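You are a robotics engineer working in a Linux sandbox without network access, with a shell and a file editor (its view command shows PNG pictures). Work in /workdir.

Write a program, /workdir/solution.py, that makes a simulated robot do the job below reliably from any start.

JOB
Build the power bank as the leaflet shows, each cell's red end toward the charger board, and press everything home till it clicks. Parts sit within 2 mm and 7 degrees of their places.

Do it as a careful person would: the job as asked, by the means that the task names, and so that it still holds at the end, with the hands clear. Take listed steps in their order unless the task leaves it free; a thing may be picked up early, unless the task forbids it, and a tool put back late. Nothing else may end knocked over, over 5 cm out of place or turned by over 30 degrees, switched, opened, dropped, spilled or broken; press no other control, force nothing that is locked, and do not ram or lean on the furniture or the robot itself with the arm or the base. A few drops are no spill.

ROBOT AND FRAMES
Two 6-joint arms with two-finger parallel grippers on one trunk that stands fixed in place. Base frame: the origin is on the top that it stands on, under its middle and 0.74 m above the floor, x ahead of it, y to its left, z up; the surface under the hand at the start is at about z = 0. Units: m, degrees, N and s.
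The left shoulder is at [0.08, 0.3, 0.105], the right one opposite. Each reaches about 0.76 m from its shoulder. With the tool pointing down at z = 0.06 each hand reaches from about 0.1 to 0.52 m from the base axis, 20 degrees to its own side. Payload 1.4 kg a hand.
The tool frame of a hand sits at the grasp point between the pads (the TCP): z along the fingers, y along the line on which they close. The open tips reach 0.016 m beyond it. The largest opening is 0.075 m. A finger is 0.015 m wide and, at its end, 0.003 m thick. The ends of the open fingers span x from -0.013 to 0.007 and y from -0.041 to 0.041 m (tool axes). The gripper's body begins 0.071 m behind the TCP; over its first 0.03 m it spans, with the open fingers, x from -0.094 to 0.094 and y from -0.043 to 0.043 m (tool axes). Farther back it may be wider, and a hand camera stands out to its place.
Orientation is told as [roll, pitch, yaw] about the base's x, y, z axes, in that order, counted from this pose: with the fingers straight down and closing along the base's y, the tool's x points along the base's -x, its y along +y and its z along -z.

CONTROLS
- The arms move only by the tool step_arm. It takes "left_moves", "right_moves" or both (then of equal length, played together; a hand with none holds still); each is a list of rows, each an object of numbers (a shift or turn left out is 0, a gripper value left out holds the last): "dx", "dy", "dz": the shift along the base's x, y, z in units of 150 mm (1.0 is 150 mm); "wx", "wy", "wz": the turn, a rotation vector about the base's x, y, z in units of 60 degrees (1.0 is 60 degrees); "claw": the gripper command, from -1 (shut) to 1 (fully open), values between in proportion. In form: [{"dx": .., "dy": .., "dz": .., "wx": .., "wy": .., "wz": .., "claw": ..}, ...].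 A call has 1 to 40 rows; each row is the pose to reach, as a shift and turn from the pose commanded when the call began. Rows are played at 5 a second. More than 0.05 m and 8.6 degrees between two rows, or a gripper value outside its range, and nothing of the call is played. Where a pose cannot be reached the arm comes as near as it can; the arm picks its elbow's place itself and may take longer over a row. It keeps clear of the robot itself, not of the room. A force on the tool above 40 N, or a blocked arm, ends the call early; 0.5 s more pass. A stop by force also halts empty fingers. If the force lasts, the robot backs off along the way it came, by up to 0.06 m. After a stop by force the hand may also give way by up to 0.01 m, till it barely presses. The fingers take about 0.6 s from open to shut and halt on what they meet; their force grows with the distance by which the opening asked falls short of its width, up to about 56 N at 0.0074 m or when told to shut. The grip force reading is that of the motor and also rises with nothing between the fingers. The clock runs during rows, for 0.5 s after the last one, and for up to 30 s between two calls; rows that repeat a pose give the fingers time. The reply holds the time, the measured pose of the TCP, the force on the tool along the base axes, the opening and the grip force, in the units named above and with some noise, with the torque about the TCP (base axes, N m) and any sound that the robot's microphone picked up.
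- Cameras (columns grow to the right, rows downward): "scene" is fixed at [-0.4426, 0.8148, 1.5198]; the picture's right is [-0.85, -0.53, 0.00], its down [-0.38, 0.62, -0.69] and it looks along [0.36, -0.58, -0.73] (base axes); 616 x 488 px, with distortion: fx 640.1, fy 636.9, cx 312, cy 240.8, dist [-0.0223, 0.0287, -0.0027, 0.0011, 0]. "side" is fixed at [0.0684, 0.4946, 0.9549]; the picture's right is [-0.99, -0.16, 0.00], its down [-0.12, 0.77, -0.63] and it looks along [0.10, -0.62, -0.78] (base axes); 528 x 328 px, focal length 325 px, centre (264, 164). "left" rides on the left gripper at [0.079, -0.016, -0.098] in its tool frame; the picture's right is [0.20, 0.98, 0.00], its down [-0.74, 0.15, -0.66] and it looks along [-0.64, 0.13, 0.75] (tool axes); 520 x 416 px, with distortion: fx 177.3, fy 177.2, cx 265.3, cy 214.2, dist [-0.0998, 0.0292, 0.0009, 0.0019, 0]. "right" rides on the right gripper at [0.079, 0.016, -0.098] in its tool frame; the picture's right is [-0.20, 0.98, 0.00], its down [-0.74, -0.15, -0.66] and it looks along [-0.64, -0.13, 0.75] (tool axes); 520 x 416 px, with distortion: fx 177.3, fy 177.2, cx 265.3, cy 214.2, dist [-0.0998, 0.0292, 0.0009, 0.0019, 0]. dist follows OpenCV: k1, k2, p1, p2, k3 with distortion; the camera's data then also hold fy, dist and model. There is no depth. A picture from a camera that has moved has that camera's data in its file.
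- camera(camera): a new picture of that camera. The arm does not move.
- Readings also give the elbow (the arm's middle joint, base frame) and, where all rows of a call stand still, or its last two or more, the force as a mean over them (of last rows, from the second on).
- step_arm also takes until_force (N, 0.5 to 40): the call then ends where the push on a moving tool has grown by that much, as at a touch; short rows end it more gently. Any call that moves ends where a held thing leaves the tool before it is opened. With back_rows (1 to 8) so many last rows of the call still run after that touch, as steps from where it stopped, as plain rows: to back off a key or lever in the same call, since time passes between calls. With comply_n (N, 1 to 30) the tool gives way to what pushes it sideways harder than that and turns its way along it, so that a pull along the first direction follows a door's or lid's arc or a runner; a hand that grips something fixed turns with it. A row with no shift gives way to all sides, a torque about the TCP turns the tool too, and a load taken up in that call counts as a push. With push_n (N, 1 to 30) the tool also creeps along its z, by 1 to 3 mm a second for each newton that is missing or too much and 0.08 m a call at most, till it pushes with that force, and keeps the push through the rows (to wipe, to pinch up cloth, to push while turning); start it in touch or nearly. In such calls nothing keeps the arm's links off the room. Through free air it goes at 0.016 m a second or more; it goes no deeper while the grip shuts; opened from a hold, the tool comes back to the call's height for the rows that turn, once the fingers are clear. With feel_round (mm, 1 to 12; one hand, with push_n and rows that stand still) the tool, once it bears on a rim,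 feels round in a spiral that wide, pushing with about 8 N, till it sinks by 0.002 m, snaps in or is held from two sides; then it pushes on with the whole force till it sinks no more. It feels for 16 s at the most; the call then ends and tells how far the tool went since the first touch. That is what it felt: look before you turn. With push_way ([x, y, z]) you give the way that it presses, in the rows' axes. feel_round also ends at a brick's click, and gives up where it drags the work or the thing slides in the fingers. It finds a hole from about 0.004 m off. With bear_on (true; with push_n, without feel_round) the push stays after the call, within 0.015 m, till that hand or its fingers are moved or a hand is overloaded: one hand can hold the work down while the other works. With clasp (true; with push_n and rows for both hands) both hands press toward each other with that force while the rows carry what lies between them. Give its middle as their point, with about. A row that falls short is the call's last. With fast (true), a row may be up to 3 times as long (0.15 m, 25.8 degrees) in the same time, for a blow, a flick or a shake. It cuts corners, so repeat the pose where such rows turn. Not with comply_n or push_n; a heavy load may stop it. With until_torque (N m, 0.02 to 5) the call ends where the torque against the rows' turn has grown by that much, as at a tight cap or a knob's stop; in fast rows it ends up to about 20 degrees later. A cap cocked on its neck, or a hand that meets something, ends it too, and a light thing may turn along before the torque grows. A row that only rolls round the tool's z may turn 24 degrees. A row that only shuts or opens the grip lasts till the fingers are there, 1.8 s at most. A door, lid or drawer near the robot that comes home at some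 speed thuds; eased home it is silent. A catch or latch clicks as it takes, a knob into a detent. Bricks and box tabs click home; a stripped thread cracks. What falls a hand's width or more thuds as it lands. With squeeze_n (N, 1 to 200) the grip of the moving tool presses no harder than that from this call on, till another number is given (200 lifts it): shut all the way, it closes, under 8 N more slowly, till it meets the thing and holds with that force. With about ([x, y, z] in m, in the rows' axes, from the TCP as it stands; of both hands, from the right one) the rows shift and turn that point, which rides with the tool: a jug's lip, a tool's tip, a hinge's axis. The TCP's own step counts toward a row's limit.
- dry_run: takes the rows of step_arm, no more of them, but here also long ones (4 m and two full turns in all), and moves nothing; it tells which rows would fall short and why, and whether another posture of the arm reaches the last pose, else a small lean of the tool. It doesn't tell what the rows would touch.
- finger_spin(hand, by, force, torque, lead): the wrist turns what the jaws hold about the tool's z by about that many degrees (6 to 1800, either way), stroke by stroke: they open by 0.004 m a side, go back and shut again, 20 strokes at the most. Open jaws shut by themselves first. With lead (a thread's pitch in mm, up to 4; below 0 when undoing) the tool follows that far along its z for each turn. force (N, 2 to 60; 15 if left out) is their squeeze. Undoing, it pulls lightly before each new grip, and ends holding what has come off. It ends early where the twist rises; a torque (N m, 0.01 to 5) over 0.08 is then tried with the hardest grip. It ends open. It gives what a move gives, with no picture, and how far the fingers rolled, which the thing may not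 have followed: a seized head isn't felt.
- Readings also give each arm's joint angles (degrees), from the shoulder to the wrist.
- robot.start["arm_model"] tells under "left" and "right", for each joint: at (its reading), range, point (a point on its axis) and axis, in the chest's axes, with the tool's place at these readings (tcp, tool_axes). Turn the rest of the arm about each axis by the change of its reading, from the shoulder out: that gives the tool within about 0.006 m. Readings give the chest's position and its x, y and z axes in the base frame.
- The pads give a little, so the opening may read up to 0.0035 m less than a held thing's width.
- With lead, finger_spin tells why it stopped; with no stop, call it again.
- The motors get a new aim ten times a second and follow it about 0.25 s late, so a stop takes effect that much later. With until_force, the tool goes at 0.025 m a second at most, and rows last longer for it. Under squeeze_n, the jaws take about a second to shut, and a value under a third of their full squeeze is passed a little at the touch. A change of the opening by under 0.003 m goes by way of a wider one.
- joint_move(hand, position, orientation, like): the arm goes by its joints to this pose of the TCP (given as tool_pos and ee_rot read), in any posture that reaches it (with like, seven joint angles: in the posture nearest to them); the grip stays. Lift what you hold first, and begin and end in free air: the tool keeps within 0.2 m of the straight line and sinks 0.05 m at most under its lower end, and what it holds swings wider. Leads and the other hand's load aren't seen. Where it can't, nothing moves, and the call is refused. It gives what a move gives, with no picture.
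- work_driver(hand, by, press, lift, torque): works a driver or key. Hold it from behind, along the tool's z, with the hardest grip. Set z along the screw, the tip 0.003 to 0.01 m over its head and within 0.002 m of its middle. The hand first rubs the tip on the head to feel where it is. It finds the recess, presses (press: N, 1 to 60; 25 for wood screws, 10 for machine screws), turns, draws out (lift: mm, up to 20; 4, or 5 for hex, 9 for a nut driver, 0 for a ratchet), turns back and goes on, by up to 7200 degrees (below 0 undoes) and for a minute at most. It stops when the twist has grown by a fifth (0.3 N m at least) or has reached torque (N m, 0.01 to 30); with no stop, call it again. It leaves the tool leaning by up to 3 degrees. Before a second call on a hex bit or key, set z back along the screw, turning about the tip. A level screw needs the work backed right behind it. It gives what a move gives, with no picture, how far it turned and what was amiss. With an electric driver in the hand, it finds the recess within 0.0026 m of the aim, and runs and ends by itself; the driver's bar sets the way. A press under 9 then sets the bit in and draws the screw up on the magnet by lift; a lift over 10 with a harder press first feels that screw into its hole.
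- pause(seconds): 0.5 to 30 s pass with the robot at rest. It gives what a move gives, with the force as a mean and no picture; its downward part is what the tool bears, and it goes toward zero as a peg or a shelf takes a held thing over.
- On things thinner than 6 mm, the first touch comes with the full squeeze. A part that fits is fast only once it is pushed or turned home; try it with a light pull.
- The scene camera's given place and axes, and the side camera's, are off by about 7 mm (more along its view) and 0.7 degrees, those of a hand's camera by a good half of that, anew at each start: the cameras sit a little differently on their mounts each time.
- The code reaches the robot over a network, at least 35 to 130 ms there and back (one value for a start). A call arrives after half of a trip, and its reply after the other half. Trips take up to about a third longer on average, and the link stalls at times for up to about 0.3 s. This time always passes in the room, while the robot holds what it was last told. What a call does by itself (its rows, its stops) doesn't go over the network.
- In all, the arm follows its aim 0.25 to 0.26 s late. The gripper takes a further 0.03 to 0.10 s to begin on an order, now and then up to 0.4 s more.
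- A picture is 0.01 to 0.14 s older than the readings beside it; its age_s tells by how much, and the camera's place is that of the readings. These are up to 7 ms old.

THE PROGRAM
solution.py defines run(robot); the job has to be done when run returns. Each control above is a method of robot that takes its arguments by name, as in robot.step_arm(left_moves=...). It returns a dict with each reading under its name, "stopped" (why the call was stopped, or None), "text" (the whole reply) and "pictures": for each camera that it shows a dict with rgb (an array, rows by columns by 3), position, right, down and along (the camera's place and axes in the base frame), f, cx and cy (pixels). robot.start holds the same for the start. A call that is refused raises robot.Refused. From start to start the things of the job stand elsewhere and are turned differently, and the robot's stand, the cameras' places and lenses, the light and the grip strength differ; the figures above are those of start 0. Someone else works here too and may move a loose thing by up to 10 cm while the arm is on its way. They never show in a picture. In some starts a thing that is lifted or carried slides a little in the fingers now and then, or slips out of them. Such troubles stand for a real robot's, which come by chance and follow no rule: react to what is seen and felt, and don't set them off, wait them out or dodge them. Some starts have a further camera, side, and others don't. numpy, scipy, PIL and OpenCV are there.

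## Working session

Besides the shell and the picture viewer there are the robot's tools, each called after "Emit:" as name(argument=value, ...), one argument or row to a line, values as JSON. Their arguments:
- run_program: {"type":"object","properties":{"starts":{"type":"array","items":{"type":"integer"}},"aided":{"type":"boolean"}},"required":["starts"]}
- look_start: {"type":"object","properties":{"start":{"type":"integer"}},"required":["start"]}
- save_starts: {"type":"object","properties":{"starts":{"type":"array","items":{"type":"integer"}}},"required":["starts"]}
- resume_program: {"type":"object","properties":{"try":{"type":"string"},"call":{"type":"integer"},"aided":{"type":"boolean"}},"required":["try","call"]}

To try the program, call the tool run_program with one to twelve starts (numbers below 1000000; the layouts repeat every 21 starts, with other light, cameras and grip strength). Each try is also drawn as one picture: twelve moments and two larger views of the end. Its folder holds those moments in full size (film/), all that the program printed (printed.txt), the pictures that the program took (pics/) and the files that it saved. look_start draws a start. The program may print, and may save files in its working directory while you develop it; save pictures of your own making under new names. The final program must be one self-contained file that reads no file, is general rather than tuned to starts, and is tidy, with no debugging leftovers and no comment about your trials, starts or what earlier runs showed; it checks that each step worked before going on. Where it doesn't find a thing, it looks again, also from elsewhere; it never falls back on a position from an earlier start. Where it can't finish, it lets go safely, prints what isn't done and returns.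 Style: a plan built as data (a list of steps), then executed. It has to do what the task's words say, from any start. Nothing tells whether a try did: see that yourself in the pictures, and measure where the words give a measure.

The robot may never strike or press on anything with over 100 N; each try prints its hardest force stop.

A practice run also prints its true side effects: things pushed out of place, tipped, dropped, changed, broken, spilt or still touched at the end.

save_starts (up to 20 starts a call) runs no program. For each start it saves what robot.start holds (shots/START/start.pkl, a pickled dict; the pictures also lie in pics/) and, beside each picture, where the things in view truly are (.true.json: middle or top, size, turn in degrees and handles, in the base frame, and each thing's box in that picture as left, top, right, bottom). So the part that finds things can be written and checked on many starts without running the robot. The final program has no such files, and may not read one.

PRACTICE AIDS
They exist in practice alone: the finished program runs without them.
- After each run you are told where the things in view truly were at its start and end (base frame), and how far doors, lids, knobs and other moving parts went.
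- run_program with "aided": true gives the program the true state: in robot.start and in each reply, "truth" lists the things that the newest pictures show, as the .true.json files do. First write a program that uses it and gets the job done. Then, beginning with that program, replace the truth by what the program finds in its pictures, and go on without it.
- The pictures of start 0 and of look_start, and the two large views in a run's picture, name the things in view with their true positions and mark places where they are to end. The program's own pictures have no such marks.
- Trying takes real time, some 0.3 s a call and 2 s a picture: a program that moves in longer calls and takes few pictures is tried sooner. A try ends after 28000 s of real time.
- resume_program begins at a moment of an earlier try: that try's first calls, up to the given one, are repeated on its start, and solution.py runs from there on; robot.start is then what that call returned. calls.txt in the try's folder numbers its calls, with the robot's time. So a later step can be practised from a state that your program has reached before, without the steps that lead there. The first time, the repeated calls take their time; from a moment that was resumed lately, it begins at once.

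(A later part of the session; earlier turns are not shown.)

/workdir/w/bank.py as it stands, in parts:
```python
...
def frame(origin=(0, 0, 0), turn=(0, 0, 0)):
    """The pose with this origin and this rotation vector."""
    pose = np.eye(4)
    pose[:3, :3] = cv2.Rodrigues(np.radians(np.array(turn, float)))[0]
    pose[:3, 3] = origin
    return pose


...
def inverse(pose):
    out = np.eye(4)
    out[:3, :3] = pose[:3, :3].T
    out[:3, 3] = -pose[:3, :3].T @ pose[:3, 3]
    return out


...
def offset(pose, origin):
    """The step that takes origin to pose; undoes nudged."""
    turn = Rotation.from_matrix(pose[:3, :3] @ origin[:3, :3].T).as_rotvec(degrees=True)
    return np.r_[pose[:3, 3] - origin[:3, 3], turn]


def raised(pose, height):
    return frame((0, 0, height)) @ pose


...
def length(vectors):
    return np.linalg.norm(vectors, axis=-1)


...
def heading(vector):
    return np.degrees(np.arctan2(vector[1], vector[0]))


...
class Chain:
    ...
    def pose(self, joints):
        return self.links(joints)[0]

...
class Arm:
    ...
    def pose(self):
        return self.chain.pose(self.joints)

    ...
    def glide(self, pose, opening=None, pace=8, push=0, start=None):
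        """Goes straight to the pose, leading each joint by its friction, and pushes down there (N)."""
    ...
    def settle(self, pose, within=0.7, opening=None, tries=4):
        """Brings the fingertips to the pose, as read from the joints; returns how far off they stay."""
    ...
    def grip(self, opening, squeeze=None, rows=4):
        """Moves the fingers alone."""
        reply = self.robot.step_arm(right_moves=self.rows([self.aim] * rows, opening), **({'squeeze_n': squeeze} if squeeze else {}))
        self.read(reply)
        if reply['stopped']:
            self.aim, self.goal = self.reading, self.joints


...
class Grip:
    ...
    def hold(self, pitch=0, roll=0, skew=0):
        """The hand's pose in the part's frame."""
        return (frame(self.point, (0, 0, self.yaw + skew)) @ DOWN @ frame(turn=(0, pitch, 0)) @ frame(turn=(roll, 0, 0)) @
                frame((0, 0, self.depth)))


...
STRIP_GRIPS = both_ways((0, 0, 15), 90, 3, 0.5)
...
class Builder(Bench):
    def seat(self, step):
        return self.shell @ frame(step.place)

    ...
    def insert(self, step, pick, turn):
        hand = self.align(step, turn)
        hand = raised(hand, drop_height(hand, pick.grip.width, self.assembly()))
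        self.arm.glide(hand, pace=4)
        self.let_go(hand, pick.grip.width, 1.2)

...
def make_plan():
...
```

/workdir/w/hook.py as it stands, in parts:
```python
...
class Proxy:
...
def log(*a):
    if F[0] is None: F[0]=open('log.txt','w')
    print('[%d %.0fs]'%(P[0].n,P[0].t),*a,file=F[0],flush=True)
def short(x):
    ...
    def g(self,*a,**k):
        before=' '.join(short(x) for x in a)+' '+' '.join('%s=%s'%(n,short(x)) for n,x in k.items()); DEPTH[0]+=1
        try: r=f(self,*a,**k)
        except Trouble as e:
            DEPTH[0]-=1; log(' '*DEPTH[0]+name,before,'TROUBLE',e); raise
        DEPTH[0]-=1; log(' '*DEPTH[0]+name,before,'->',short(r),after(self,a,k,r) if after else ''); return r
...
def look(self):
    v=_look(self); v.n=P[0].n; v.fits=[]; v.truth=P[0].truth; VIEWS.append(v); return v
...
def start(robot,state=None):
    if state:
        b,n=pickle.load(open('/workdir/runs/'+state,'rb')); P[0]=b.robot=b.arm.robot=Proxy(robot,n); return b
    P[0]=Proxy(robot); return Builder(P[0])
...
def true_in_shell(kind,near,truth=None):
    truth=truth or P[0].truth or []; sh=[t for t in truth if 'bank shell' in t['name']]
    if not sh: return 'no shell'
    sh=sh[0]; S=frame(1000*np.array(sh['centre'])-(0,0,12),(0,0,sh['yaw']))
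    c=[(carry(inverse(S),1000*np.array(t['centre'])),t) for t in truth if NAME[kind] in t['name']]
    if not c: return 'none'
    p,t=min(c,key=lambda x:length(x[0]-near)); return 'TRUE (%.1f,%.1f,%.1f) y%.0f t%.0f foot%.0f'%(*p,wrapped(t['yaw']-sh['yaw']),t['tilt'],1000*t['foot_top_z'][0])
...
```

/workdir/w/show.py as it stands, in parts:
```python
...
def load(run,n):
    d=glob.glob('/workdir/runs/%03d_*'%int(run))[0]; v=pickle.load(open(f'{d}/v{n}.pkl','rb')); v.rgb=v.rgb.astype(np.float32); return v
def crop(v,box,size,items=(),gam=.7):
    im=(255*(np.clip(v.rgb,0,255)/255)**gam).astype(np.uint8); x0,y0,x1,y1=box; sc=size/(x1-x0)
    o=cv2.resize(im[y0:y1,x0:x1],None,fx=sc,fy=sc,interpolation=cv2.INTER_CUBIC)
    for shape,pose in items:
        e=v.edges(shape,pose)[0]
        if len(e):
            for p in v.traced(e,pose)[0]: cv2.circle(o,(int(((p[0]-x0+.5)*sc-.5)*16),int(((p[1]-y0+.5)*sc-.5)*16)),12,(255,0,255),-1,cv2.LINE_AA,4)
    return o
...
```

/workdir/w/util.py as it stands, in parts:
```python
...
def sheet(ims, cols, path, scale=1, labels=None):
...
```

```bash
cd /workdir && ls runs/029_*/; python - <<'E'
import sys; sys.path.insert(0,'w')
from show import *
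import glob
ns=sorted(int(f.split('/v')[-1][:-4]) for f in glob.glob('runs/029_*/v*.pkl')); print(ns)
ims=[crop(load(29,250),(190,90,350,230),750),crop(load(29,254),(190,90,350,230),750)]
for n in ns[3:5]: ims.append(crop(load(29,n),(0,0,520,416),750))
sheet(ims,2,'w/a.png')
for n in (250,254):
    print([(t['name'],t['centre'],t['yaw'],t['tilt']) for t in load(29,n).truth if any(k in t['name'] for k in ('cap','red','shell','displ'))])
E
```

```text
calls.txt
film
film.png
log.txt
pics
printed.txt
solution.py
v250.pkl
v252.pkl
v254.pkl
v260.pkl
v263.pkl
v266.pkl
[250, 252, 254, 260, 263, 266]
[('white bank shell', [0.29, -0.205, 0.012], -88.0, 0), ('red contact strip', [0.288, -0.153, 0.016], -88.0, 76), ('level display', [0.29, -0.131, 0.017], 92.0, 0), ('blue button cap', [0.276, -0.131, 0.02], -121.0, 168)]
[('white bank shell', [0.29, -0.205, 0.012], -88.0, 0), ('red contact strip', [0.288, -0.153, 0.016], -88.0, 76), ('level display', [0.29, -0.131, 0.017], 92.0, 0), ('blue button cap', [0.276, -0.131, 0.02], -121.0, 168)]
```

View /workdir/w/a.png

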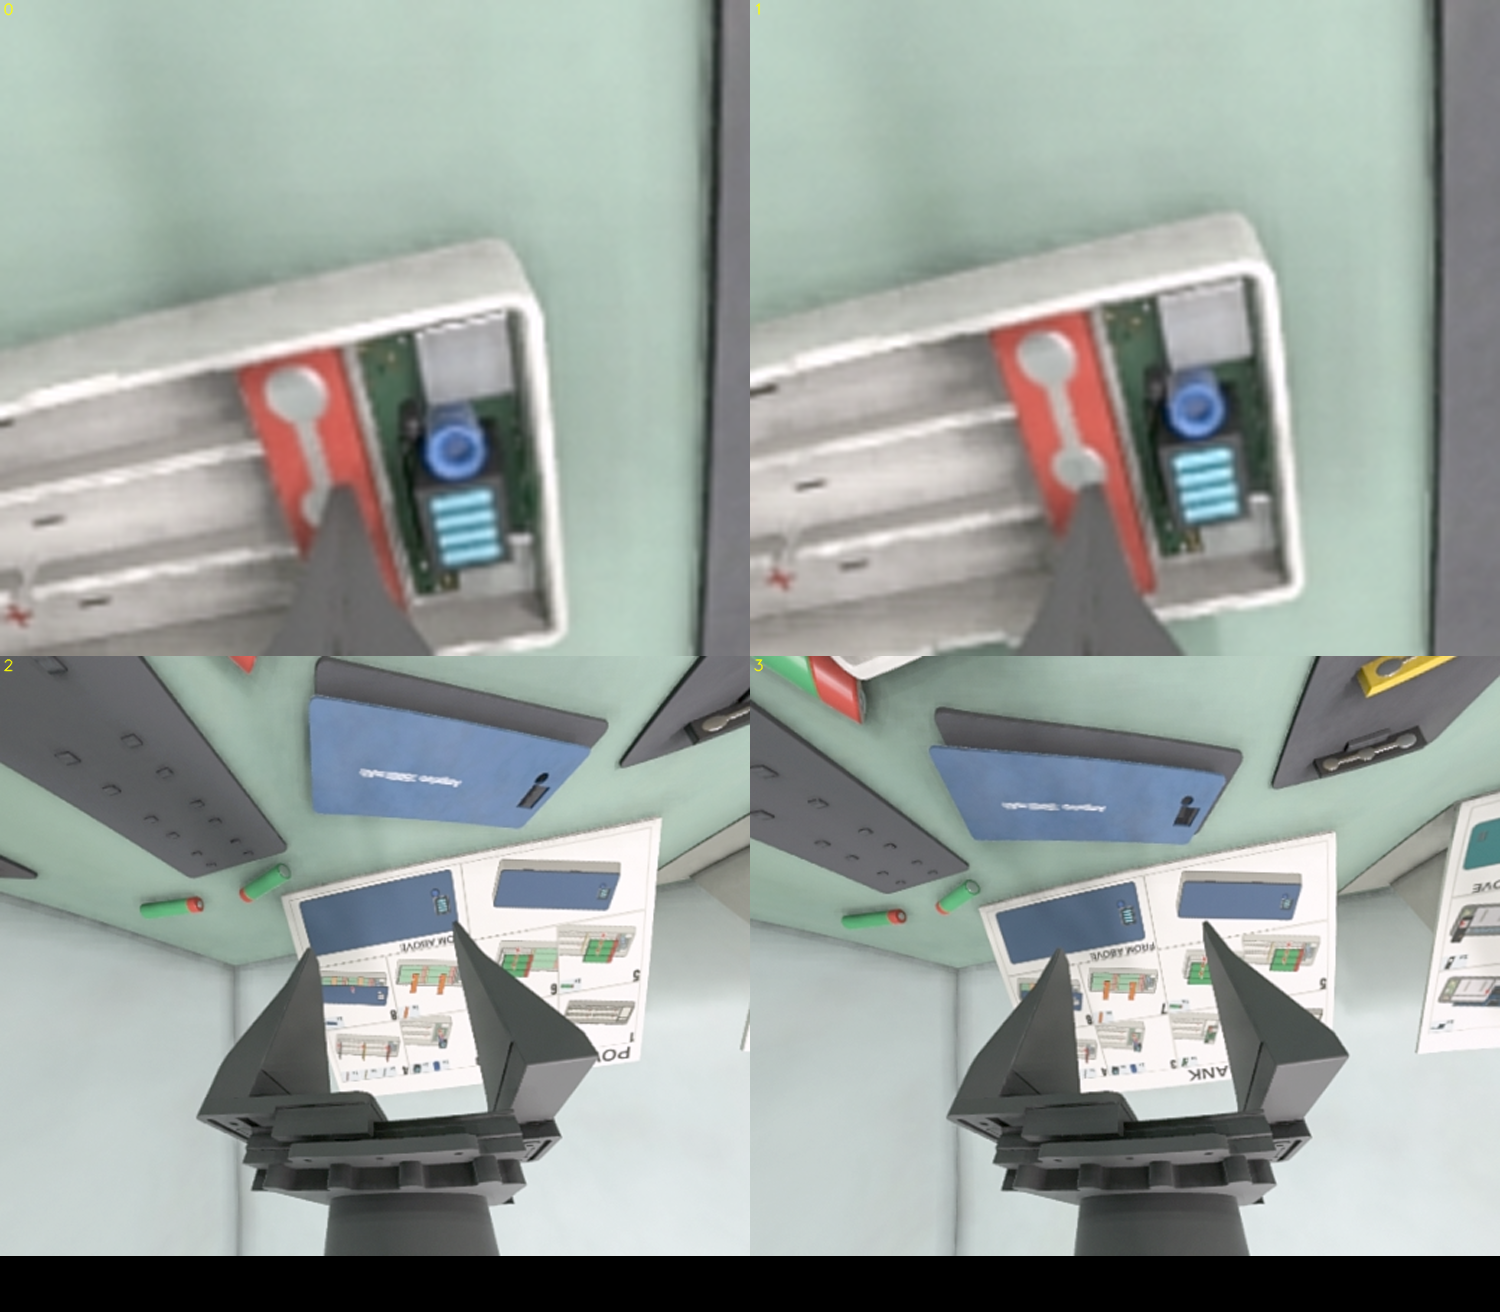

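```bash
cd /workdir && cat > solution.py <<'E'
import sys; sys.path.insert(0,'/workdir/w')
from hook import *
@guarded
def run(robot):
    b=start(robot,'028_start15/state_4.pkl'); a=b.arm; plan=make_plan(); step=plan[3]
    def tell():
        b.look(); log('     ',short(inverse(b.shell)@a.pose),a.force,true_in_shell('red strip',(-56,0,12)),true_in_shell('cap',(-68,-11,20)),[t['centre'] for t in P[0].truth if 'shell' in t['name']])
    tell()
    hand=min([b.seat(step)@frame((0,16,0))@g.hold() for g in STRIP_GRIPS],key=lambda h:length(offset(h,a.pose)[3:]))
    a.glide(raised(hand,18),8); a.settle(raised(hand,18)); tell()
    for h in (10,6,3,0):
        a.glide(raised(hand,h),pace=4); tell()
    a.grip(4.3,15); tell(); a.grip(0,15); tell()
    for h in (5,10,16):
        a.glide(raised(hand,h),pace=4); tell()
E
```

```text
(no output)
```

Emit:
resume_program(
  try="028_start15",
  call=243,
  aided=true,
)

```text
start 15: the program ran to its end; ended at 333 s after 22 calls; force stops 0; side effects: none; picture: runs/030_start15/film.png
truly, at the start (base frame, m): white bank shell middle [0.29, -0.206, 0.012], turned -89.0 degrees; red contact strip middle [0.339, -0.027, 0.014], turned 3.0 degrees; yellow contact strip middle [0.385, -0.025, 0.014], turned 3.0 degrees; black contact strip middle [0.431, -0.022, 0.014], turned 3.0 degrees; charger board middle [0.251, -0.007, 0.018], turned -87.0 degrees; level display middle [0.194, -0.151, 0.008], turned -171.0 degrees; blue button cap middle [0.473, -0.053, 0.008], turned 88.0 degrees; round green cell middle [0.17, -0.569, 0.009], turned 134.0 degrees; round green cell middle [0.155, -0.05, 0.009], turned 82.0 degrees; round green cell middle [0.311, -0.322, 0.009], turned -145.0 degrees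; round green cell middle [0.192, -0.31, 0.009], turned -151.0 degrees; round green cell middle [0.491, -0.402, 0.009], turned 110.0 degrees; round green cell middle [0.489, -0.52, 0.009], turned -102.0 degrees; orange cell strap middle [0.271, -0.546, 0.013], turned -110.0 degrees; orange cell strap middle [0.366, -0.579, 0.013], turned -110.0 degrees; blue bank lid middle [0.415, -0.217, 0.019], turned -112.0 degrees
truly, at the end (base frame, m): white bank shell middle [0.29, -0.201, 0.012], turned -87.0 degrees; red contact strip middle [0.287, -0.142, 0.018], turned -87.0 degrees; yellow contact strip middle [0.385, -0.025, 0.014], turned 3.0 degrees; black contact strip middle [0.43, -0.022, 0.014], turned 3.0 degrees; charger board middle [0.287, -0.127, 0.013], turned -88.0 degrees; level display middle [0.29, -0.127, 0.017], turned 92.0 degrees; blue button cap middle [0.276, -0.127, 0.02], turned -121.0 degrees; round green cell middle [0.17, -0.569, 0.009], turned 134.0 degrees; round green cell middle [0.155, -0.05, 0.009], turned 82.0 degrees; round green cell middle [0.311, -0.322, 0.009], turned -145.0 degrees; round green cell middle [0.192, -0.31, 0.009], turned -151.0 degrees; round green cell middle [0.491, -0.402, 0.009], turned 110.0 degrees; round green cell middle [0.489, -0.52, 0.009], turned -102.0 degrees; orange cell strap middle [0.271, -0.546, 0.013], turned -110.0 degrees; orange cell strap middle [0.366, -0.579, 0.013], turned -110.0 degrees; blue bank lid middle [0.415, -0.217, 0.019], turned -112.0 degrees
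calls 265 sim 333 real 17 cpu 1
```

```bash
cd /workdir && grep -v -E 'glide|settle' runs/030_*/log.txt | cut -c1-200
```

```text
[244 0s]       P(-54.5,0.9,42.7 h-90.0 t1.1) [ 0.  -1.1  0. ] TRUE (-56.1,-1.0,36.0) y0 t2 foot27 TRUE (-74.4,-11.4,20.0) y-33 t169 foot11 [[0.29, -0.205, 0.012]]
[247 323s]       P(-56.1,16.7,35.8 h-89.8 t0.1) [-0.6 -0.2 -0.3] TRUE (-59.0,0.1,18.0) y0 t47 foot11 TRUE (-74.4,-11.4,20.0) y-33 t169 foot11 [[0.29, -0.205, 0.012]]
[249 324s]       P(-56.5,17.2,30.4 h-89.8 t0.3) [-0.1  0.3  0.1] TRUE (-59.0,0.1,18.0) y0 t47 foot11 TRUE (-74.4,-11.4,20.0) y-33 t169 foot11 [[0.29, -0.205, 0.012]]
[251 325s]       P(-56.1,16.5,26.5 h-89.8 t0.1) [0.4 0.4 2.2] TRUE (-59.1,-0.9,18.0) y0 t48 foot11 TRUE (-74.4,-11.4,20.0) y-33 t169 foot11 [[0.29, -0.205, 0.012]]
[253 326s]       P(-56.1,16.5,26.1 h-89.8 t0.1) [ 0.1 -0.1  4.3] TRUE (-59.1,-0.9,18.0) y0 t49 foot11 TRUE (-74.4,-11.4,20.0) y-33 t169 foot11 [[0.29, -0.205, 0.012]]
[255 327s]       P(-55.9,16.2,25.6 h-89.8 t0.1) [ 1.2 -1.   5.3] TRUE (-59.1,-0.9,18.0) y0 t49 foot11 TRUE (-74.4,-11.4,20.0) y-33 t169 foot11 [[0.29, -0.205, 0.012]]
[256 328s] grip 4.30 15  -> None 4.4 at P(298.4,-150.2,20.7 h-178.2 t0.3)
[257 328s]       P(-55.4,15.3,20.6 h-89.8 t0.1) [-0.05 -0.22  1.94] TRUE (-59.1,0.1,18.0) y0 t45 foot11 TRUE (-74.6,-10.1,20.0) y-34 t169 foot11 [[0.29, -0.201, 0.012]]
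[258 330s] grip 0 15  -> None 0.0 at P(297.7,-150.5,19.2 h-178.2 t0.5)
[259 330s]       P(-55.2,14.7,19.1 h-89.8 t0.4) [-0.53 -0.52  0.67] TRUE (-59.1,0.1,18.0) y0 t45 foot11 TRUE (-74.6,-10.1,20.0) y-34 t169 foot11 [[0.29, -0.201, 0.012]]
[261 331s]       P(-55.5,16.3,23.3 h-89.9 t0.2) [ 0.2 -0.6 -0.8] TRUE (-59.1,0.1,18.0) y0 t45 foot11 TRUE (-74.6,-10.1,20.0) y-34 t169 foot11 [[0.29, -0.201, 0.012]]
[263 332s]       P(-55.2,16.0,28.2 h-89.9 t0.3) [ 0.7  0.3 -2. ] TRUE (-59.1,0.1,18.0) y0 t45 foot11 TRUE (-74.6,-10.1,20.0) y-34 t169 foot11 [[0.29, -0.201, 0.012]]
[265 333s]       P(-55.5,16.9,33.8 h-89.9 t0.2) [-0.4  0.1 -0.7] TRUE (-59.1,0.1,18.0) y0 t45 foot11 TRUE (-74.6,-10.1,20.0) y-34 t169 foot11 [[0.29, -0.201, 0.012]]
```

```bash
cd /workdir
sed -i "s/state_4.pkl/state_4a.pkl/; s/for h in (10,6,3,0)/for h in (6,0)/" solution.py
```

```text
(no output)
```

Emit:
resume_program(
  try="028_start15",
  call=219,
  aided=true,
)

```text
start 15: the program ran to its end; ended at 305 s after 18 calls; force stops 0; side effects: none; picture: runs/031_start15/film.png
truly, at the start (base frame, m): white bank shell middle [0.29, -0.206, 0.012], turned -89.0 degrees; red contact strip middle [0.339, -0.027, 0.014], turned 3.0 degrees; yellow contact strip middle [0.385, -0.025, 0.014], turned 3.0 degrees; black contact strip middle [0.431, -0.022, 0.014], turned 3.0 degrees; charger board middle [0.251, -0.007, 0.018], turned -87.0 degrees; level display middle [0.194, -0.151, 0.008], turned -171.0 degrees; blue button cap middle [0.473, -0.053, 0.008], turned 88.0 degrees; round green cell middle [0.17, -0.569, 0.009], turned 134.0 degrees; round green cell middle [0.155, -0.05, 0.009], turned 82.0 degrees; round green cell middle [0.311, -0.322, 0.009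], turned -145.0 degrees; round green cell middle [0.192, -0.31, 0.009], turned -151.0 degrees; round green cell middle [0.491, -0.402, 0.009], turned 110.0 degrees; round green cell middle [0.489, -0.52, 0.009], turned -102.0 degrees; orange cell strap middle [0.271, -0.546, 0.013], turned -110.0 degrees; orange cell strap middle [0.366, -0.579, 0.013], turned -110.0 degrees; blue bank lid middle [0.415, -0.217, 0.019], turned -112.0 degrees
truly, at the end (base frame, m): white bank shell middle [0.291, -0.206, 0.012], turned -88.0 degrees; red contact strip middle [0.288, -0.149, 0.012], turned -88.0 degrees; yellow contact strip middle [0.385, -0.025, 0.014], turned 3.0 degrees; black contact strip middle [0.43, -0.022, 0.014], turned 3.0 degrees; charger board middle [0.288, -0.132, 0.013], turned -88.0 degrees; level display middle [0.291, -0.132, 0.017], turned 92.0 degrees; blue button cap middle [0.277, -0.138, 0.022], turned 124.0 degrees; round green cell middle [0.17, -0.569, 0.009], turned 134.0 degrees; round green cell middle [0.155, -0.05, 0.009], turned 82.0 degrees; round green cell middle [0.311, -0.322, 0.009], turned -145.0 degrees; round green cell middle [0.192, -0.31, 0.009], turned -151.0 degrees; round green cell middle [0.491, -0.402, 0.009], turned 110.0 degrees; round green cell middle [0.489, -0.52, 0.009], turned -102.0 degrees; orange cell strap middle [0.271, -0.546, 0.013], turned -110.0 degrees; orange cell strap middle [0.366, -0.579, 0.013], turned -110.0 degrees; blue bank lid middle [0.415, -0.217, 0.019], turned -112.0 degrees
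calls 237 sim 304 real 19 cpu 1
```

```bash
cd /workdir && grep -v -E 'glide|settle' runs/031_*/log.txt | cut -c1-200; grep -E '^\[(21[5-9]) ' runs/028*/log.txt | cut -c1-200
```

```text
[220 0s]       P(-56.5,0.6,35.9 h-89.9 t2.0) [ 0.1  0.  -0.8] TRUE (-56.0,-0.0,19.0) y0 t2 foot21 TRUE (-66.4,-11.7,30.0) y-147 t7 foot32 [[0.291, -0.205, 0.022]]
[223 295s]       P(-55.6,16.5,35.8 h-90.1 t0.0) [-0.2 -0.7 -0.5] TRUE (-56.0,-0.0,12.0) y0 t0 foot4 TRUE (-68.4,-11.6,22.0) y-148 t0 foot14 [[0.291, -0.203, 0.012]]
[225 297s]       P(-55.9,16.1,24.3 h-90.0 t0.1) [0.1 0.3 0. ] TRUE (-56.0,-0.0,12.0) y0 t0 foot4 TRUE (-68.4,-11.6,22.0) y-148 t0 foot14 [[0.291, -0.203, 0.012]]
[227 298s]       P(-56.4,16.7,22.5 h-90.0 t0.2) [0.6 0.9 3.9] TRUE (-56.0,-0.0,12.0) y0 t1 foot3 TRUE (-68.4,-11.6,22.0) y-148 t0 foot14 [[0.291, -0.203, 0.012]]
[228 300s] grip 4.30 15  -> None 3.5 at P(300.0,-149.9,22.9 h-178.6 t0.3)
[229 300s]       P(-57.1,16.4,22.7 h-90.0 t0.3) [1.21 0.42 4.17] TRUE (-56.0,-0.0,12.0) y0 t2 foot3 TRUE (-68.4,-11.6,22.0) y-148 t0 foot14 [[0.291, -0.203, 0.012]]
[230 301s] grip 0 15  -> None 0.1 at P(300.2,-149.0,22.7 h-178.6 t0.5)
[231 301s]       P(-58.0,16.6,22.6 h-90.0 t0.6) [1.41 0.58 4.5 ] TRUE (-57.0,-0.0,12.0) y0 t1 foot3 TRUE (-68.4,-11.6,22.0) y-148 t0 foot14 [[0.291, -0.206, 0.012]]
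[233 302s]       P(-56.6,15.1,24.9 h-90.0 t0.5) [-0.9 -0.8 -0.7] TRUE (-57.1,-1.0,12.0) y0 t0 foot4 TRUE (-68.4,-11.6,22.0) y-148 t0 foot14 [[0.291, -0.206, 0.012]]
[235 303s]       P(-57.1,15.5,28.5 h-90.0 t0.5) [-0.5  0.2 -0.7] TRUE (-57.1,-1.0,12.0) y0 t0 foot4 TRUE (-68.4,-11.6,22.0) y-148 t0 foot14 [[0.291, -0.206, 0.012]]
[237 304s]       P(-56.9,15.5,33.9 h-90.0 t0.6) [ 0.6 -0.1 -1.1] TRUE (-57.1,-1.0,12.0) y0 t0 foot4 TRUE (-68.4,-11.6,22.0) y-148 t0 foot14 [[0.291, -0.206, 0.012]]
[215 286s]   sight_held v215 arr  -> True Fit(P(284.4,-149.8,28.2 h-89.3 t0.3) s0.57 v0.45) held P(0.3,-1.1,14.4 h-89.5 t2.1) EST (-56.3,0.1,36.5) y-0 t0 TRUE (-56.0,-0.0,36.0) y1 t1 foot27
[215 286s]   sight_shell v215  -> True Fit(P(285.0,-205.7,0.1 h-89.2 t0.1) s0.96 v0.89)
[215 286s]  align red strip P(0.0,0.0,0.0 h-0.0 t0.0)  -> P(284.3,-149.1,18.4 h-178.6 t2.0) 
[216 288s]  glide P(284.3,-149.1,18.4 h-178.6 t2.0) pace=4 -> True err [-0.4  -0.58  0.19  0.07 -0.28  0.13] F [-0.2 -0.4  1.3]
[217 290s]   grip 5.40  -> None 4.2 at P(283.7,-149.6,18.5 h-178.4 t2.1)
[218 291s]   glide P(284.3,-149.7,36.2 h-178.6 t2.0)  -> True err [-0.04 -1.18 -0.17 -0.12  0.11  0.13] F [ 0.1  0.  -0.8]
[218 291s]  let_go P(284.3,-149.1,18.4 h-178.6 t2.0) 3 1.20  -> None 
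[218 291s] insert red strip Pick(P(-0.0,-0.0,14.5 h90.0 t0.0) y90 w3 o15 c0.9) P(0.0,0.0,0.0 h-0.0 t0.0)  -> None 
[219 291s]  sight_shell v219  -> True Fit(P(285.1,-207.5,0.3 h-88.6 t0.1) s0.97 v0.88)
[219 291s] inspect red strip  -> [ 1.04 -1.1  -0.98  1.88 -2.33 -0.27] v219 s0.63 EST (-55.3,-1.4,11.4) y-0 t3 TRUE (-56.0,-0.0,12.0) y0 t0 foot4
[219 291s] === SAVED 4a call 219
```

```bash
cd /workdir && python - <<'E'
import sys; sys.path.insert(0,'w')
from show import *
for s in ('3','4'):
    b,n=pickle.load(open(f'runs/028_start15/state_{s}.pkl','rb'))
    print([(p.kind,p.pose[:3,3].round().tolist(),round(heading(p.pose[:3,0])),round(p.worth,2)) for p in b.loose if 'strip' in p.kind])
E
```

```text
[('red strip', [337.0, -24.0, 3.0], -175, np.float64(0.8)), ('yellow strip', [382.0, -26.0, 5.0], -177, np.float64(0.64)), ('black strip', [429.0, -20.0, 5.0], -176, np.float64(0.44))]
[('yellow strip', [382.0, -26.0, 5.0], -177, np.float64(0.64)), ('black strip', [429.0, -20.0, 5.0], -176, np.float64(0.44)), ('black strip', [385.0, -23.0, 10.0], -177, np.float64(0.36))]
```

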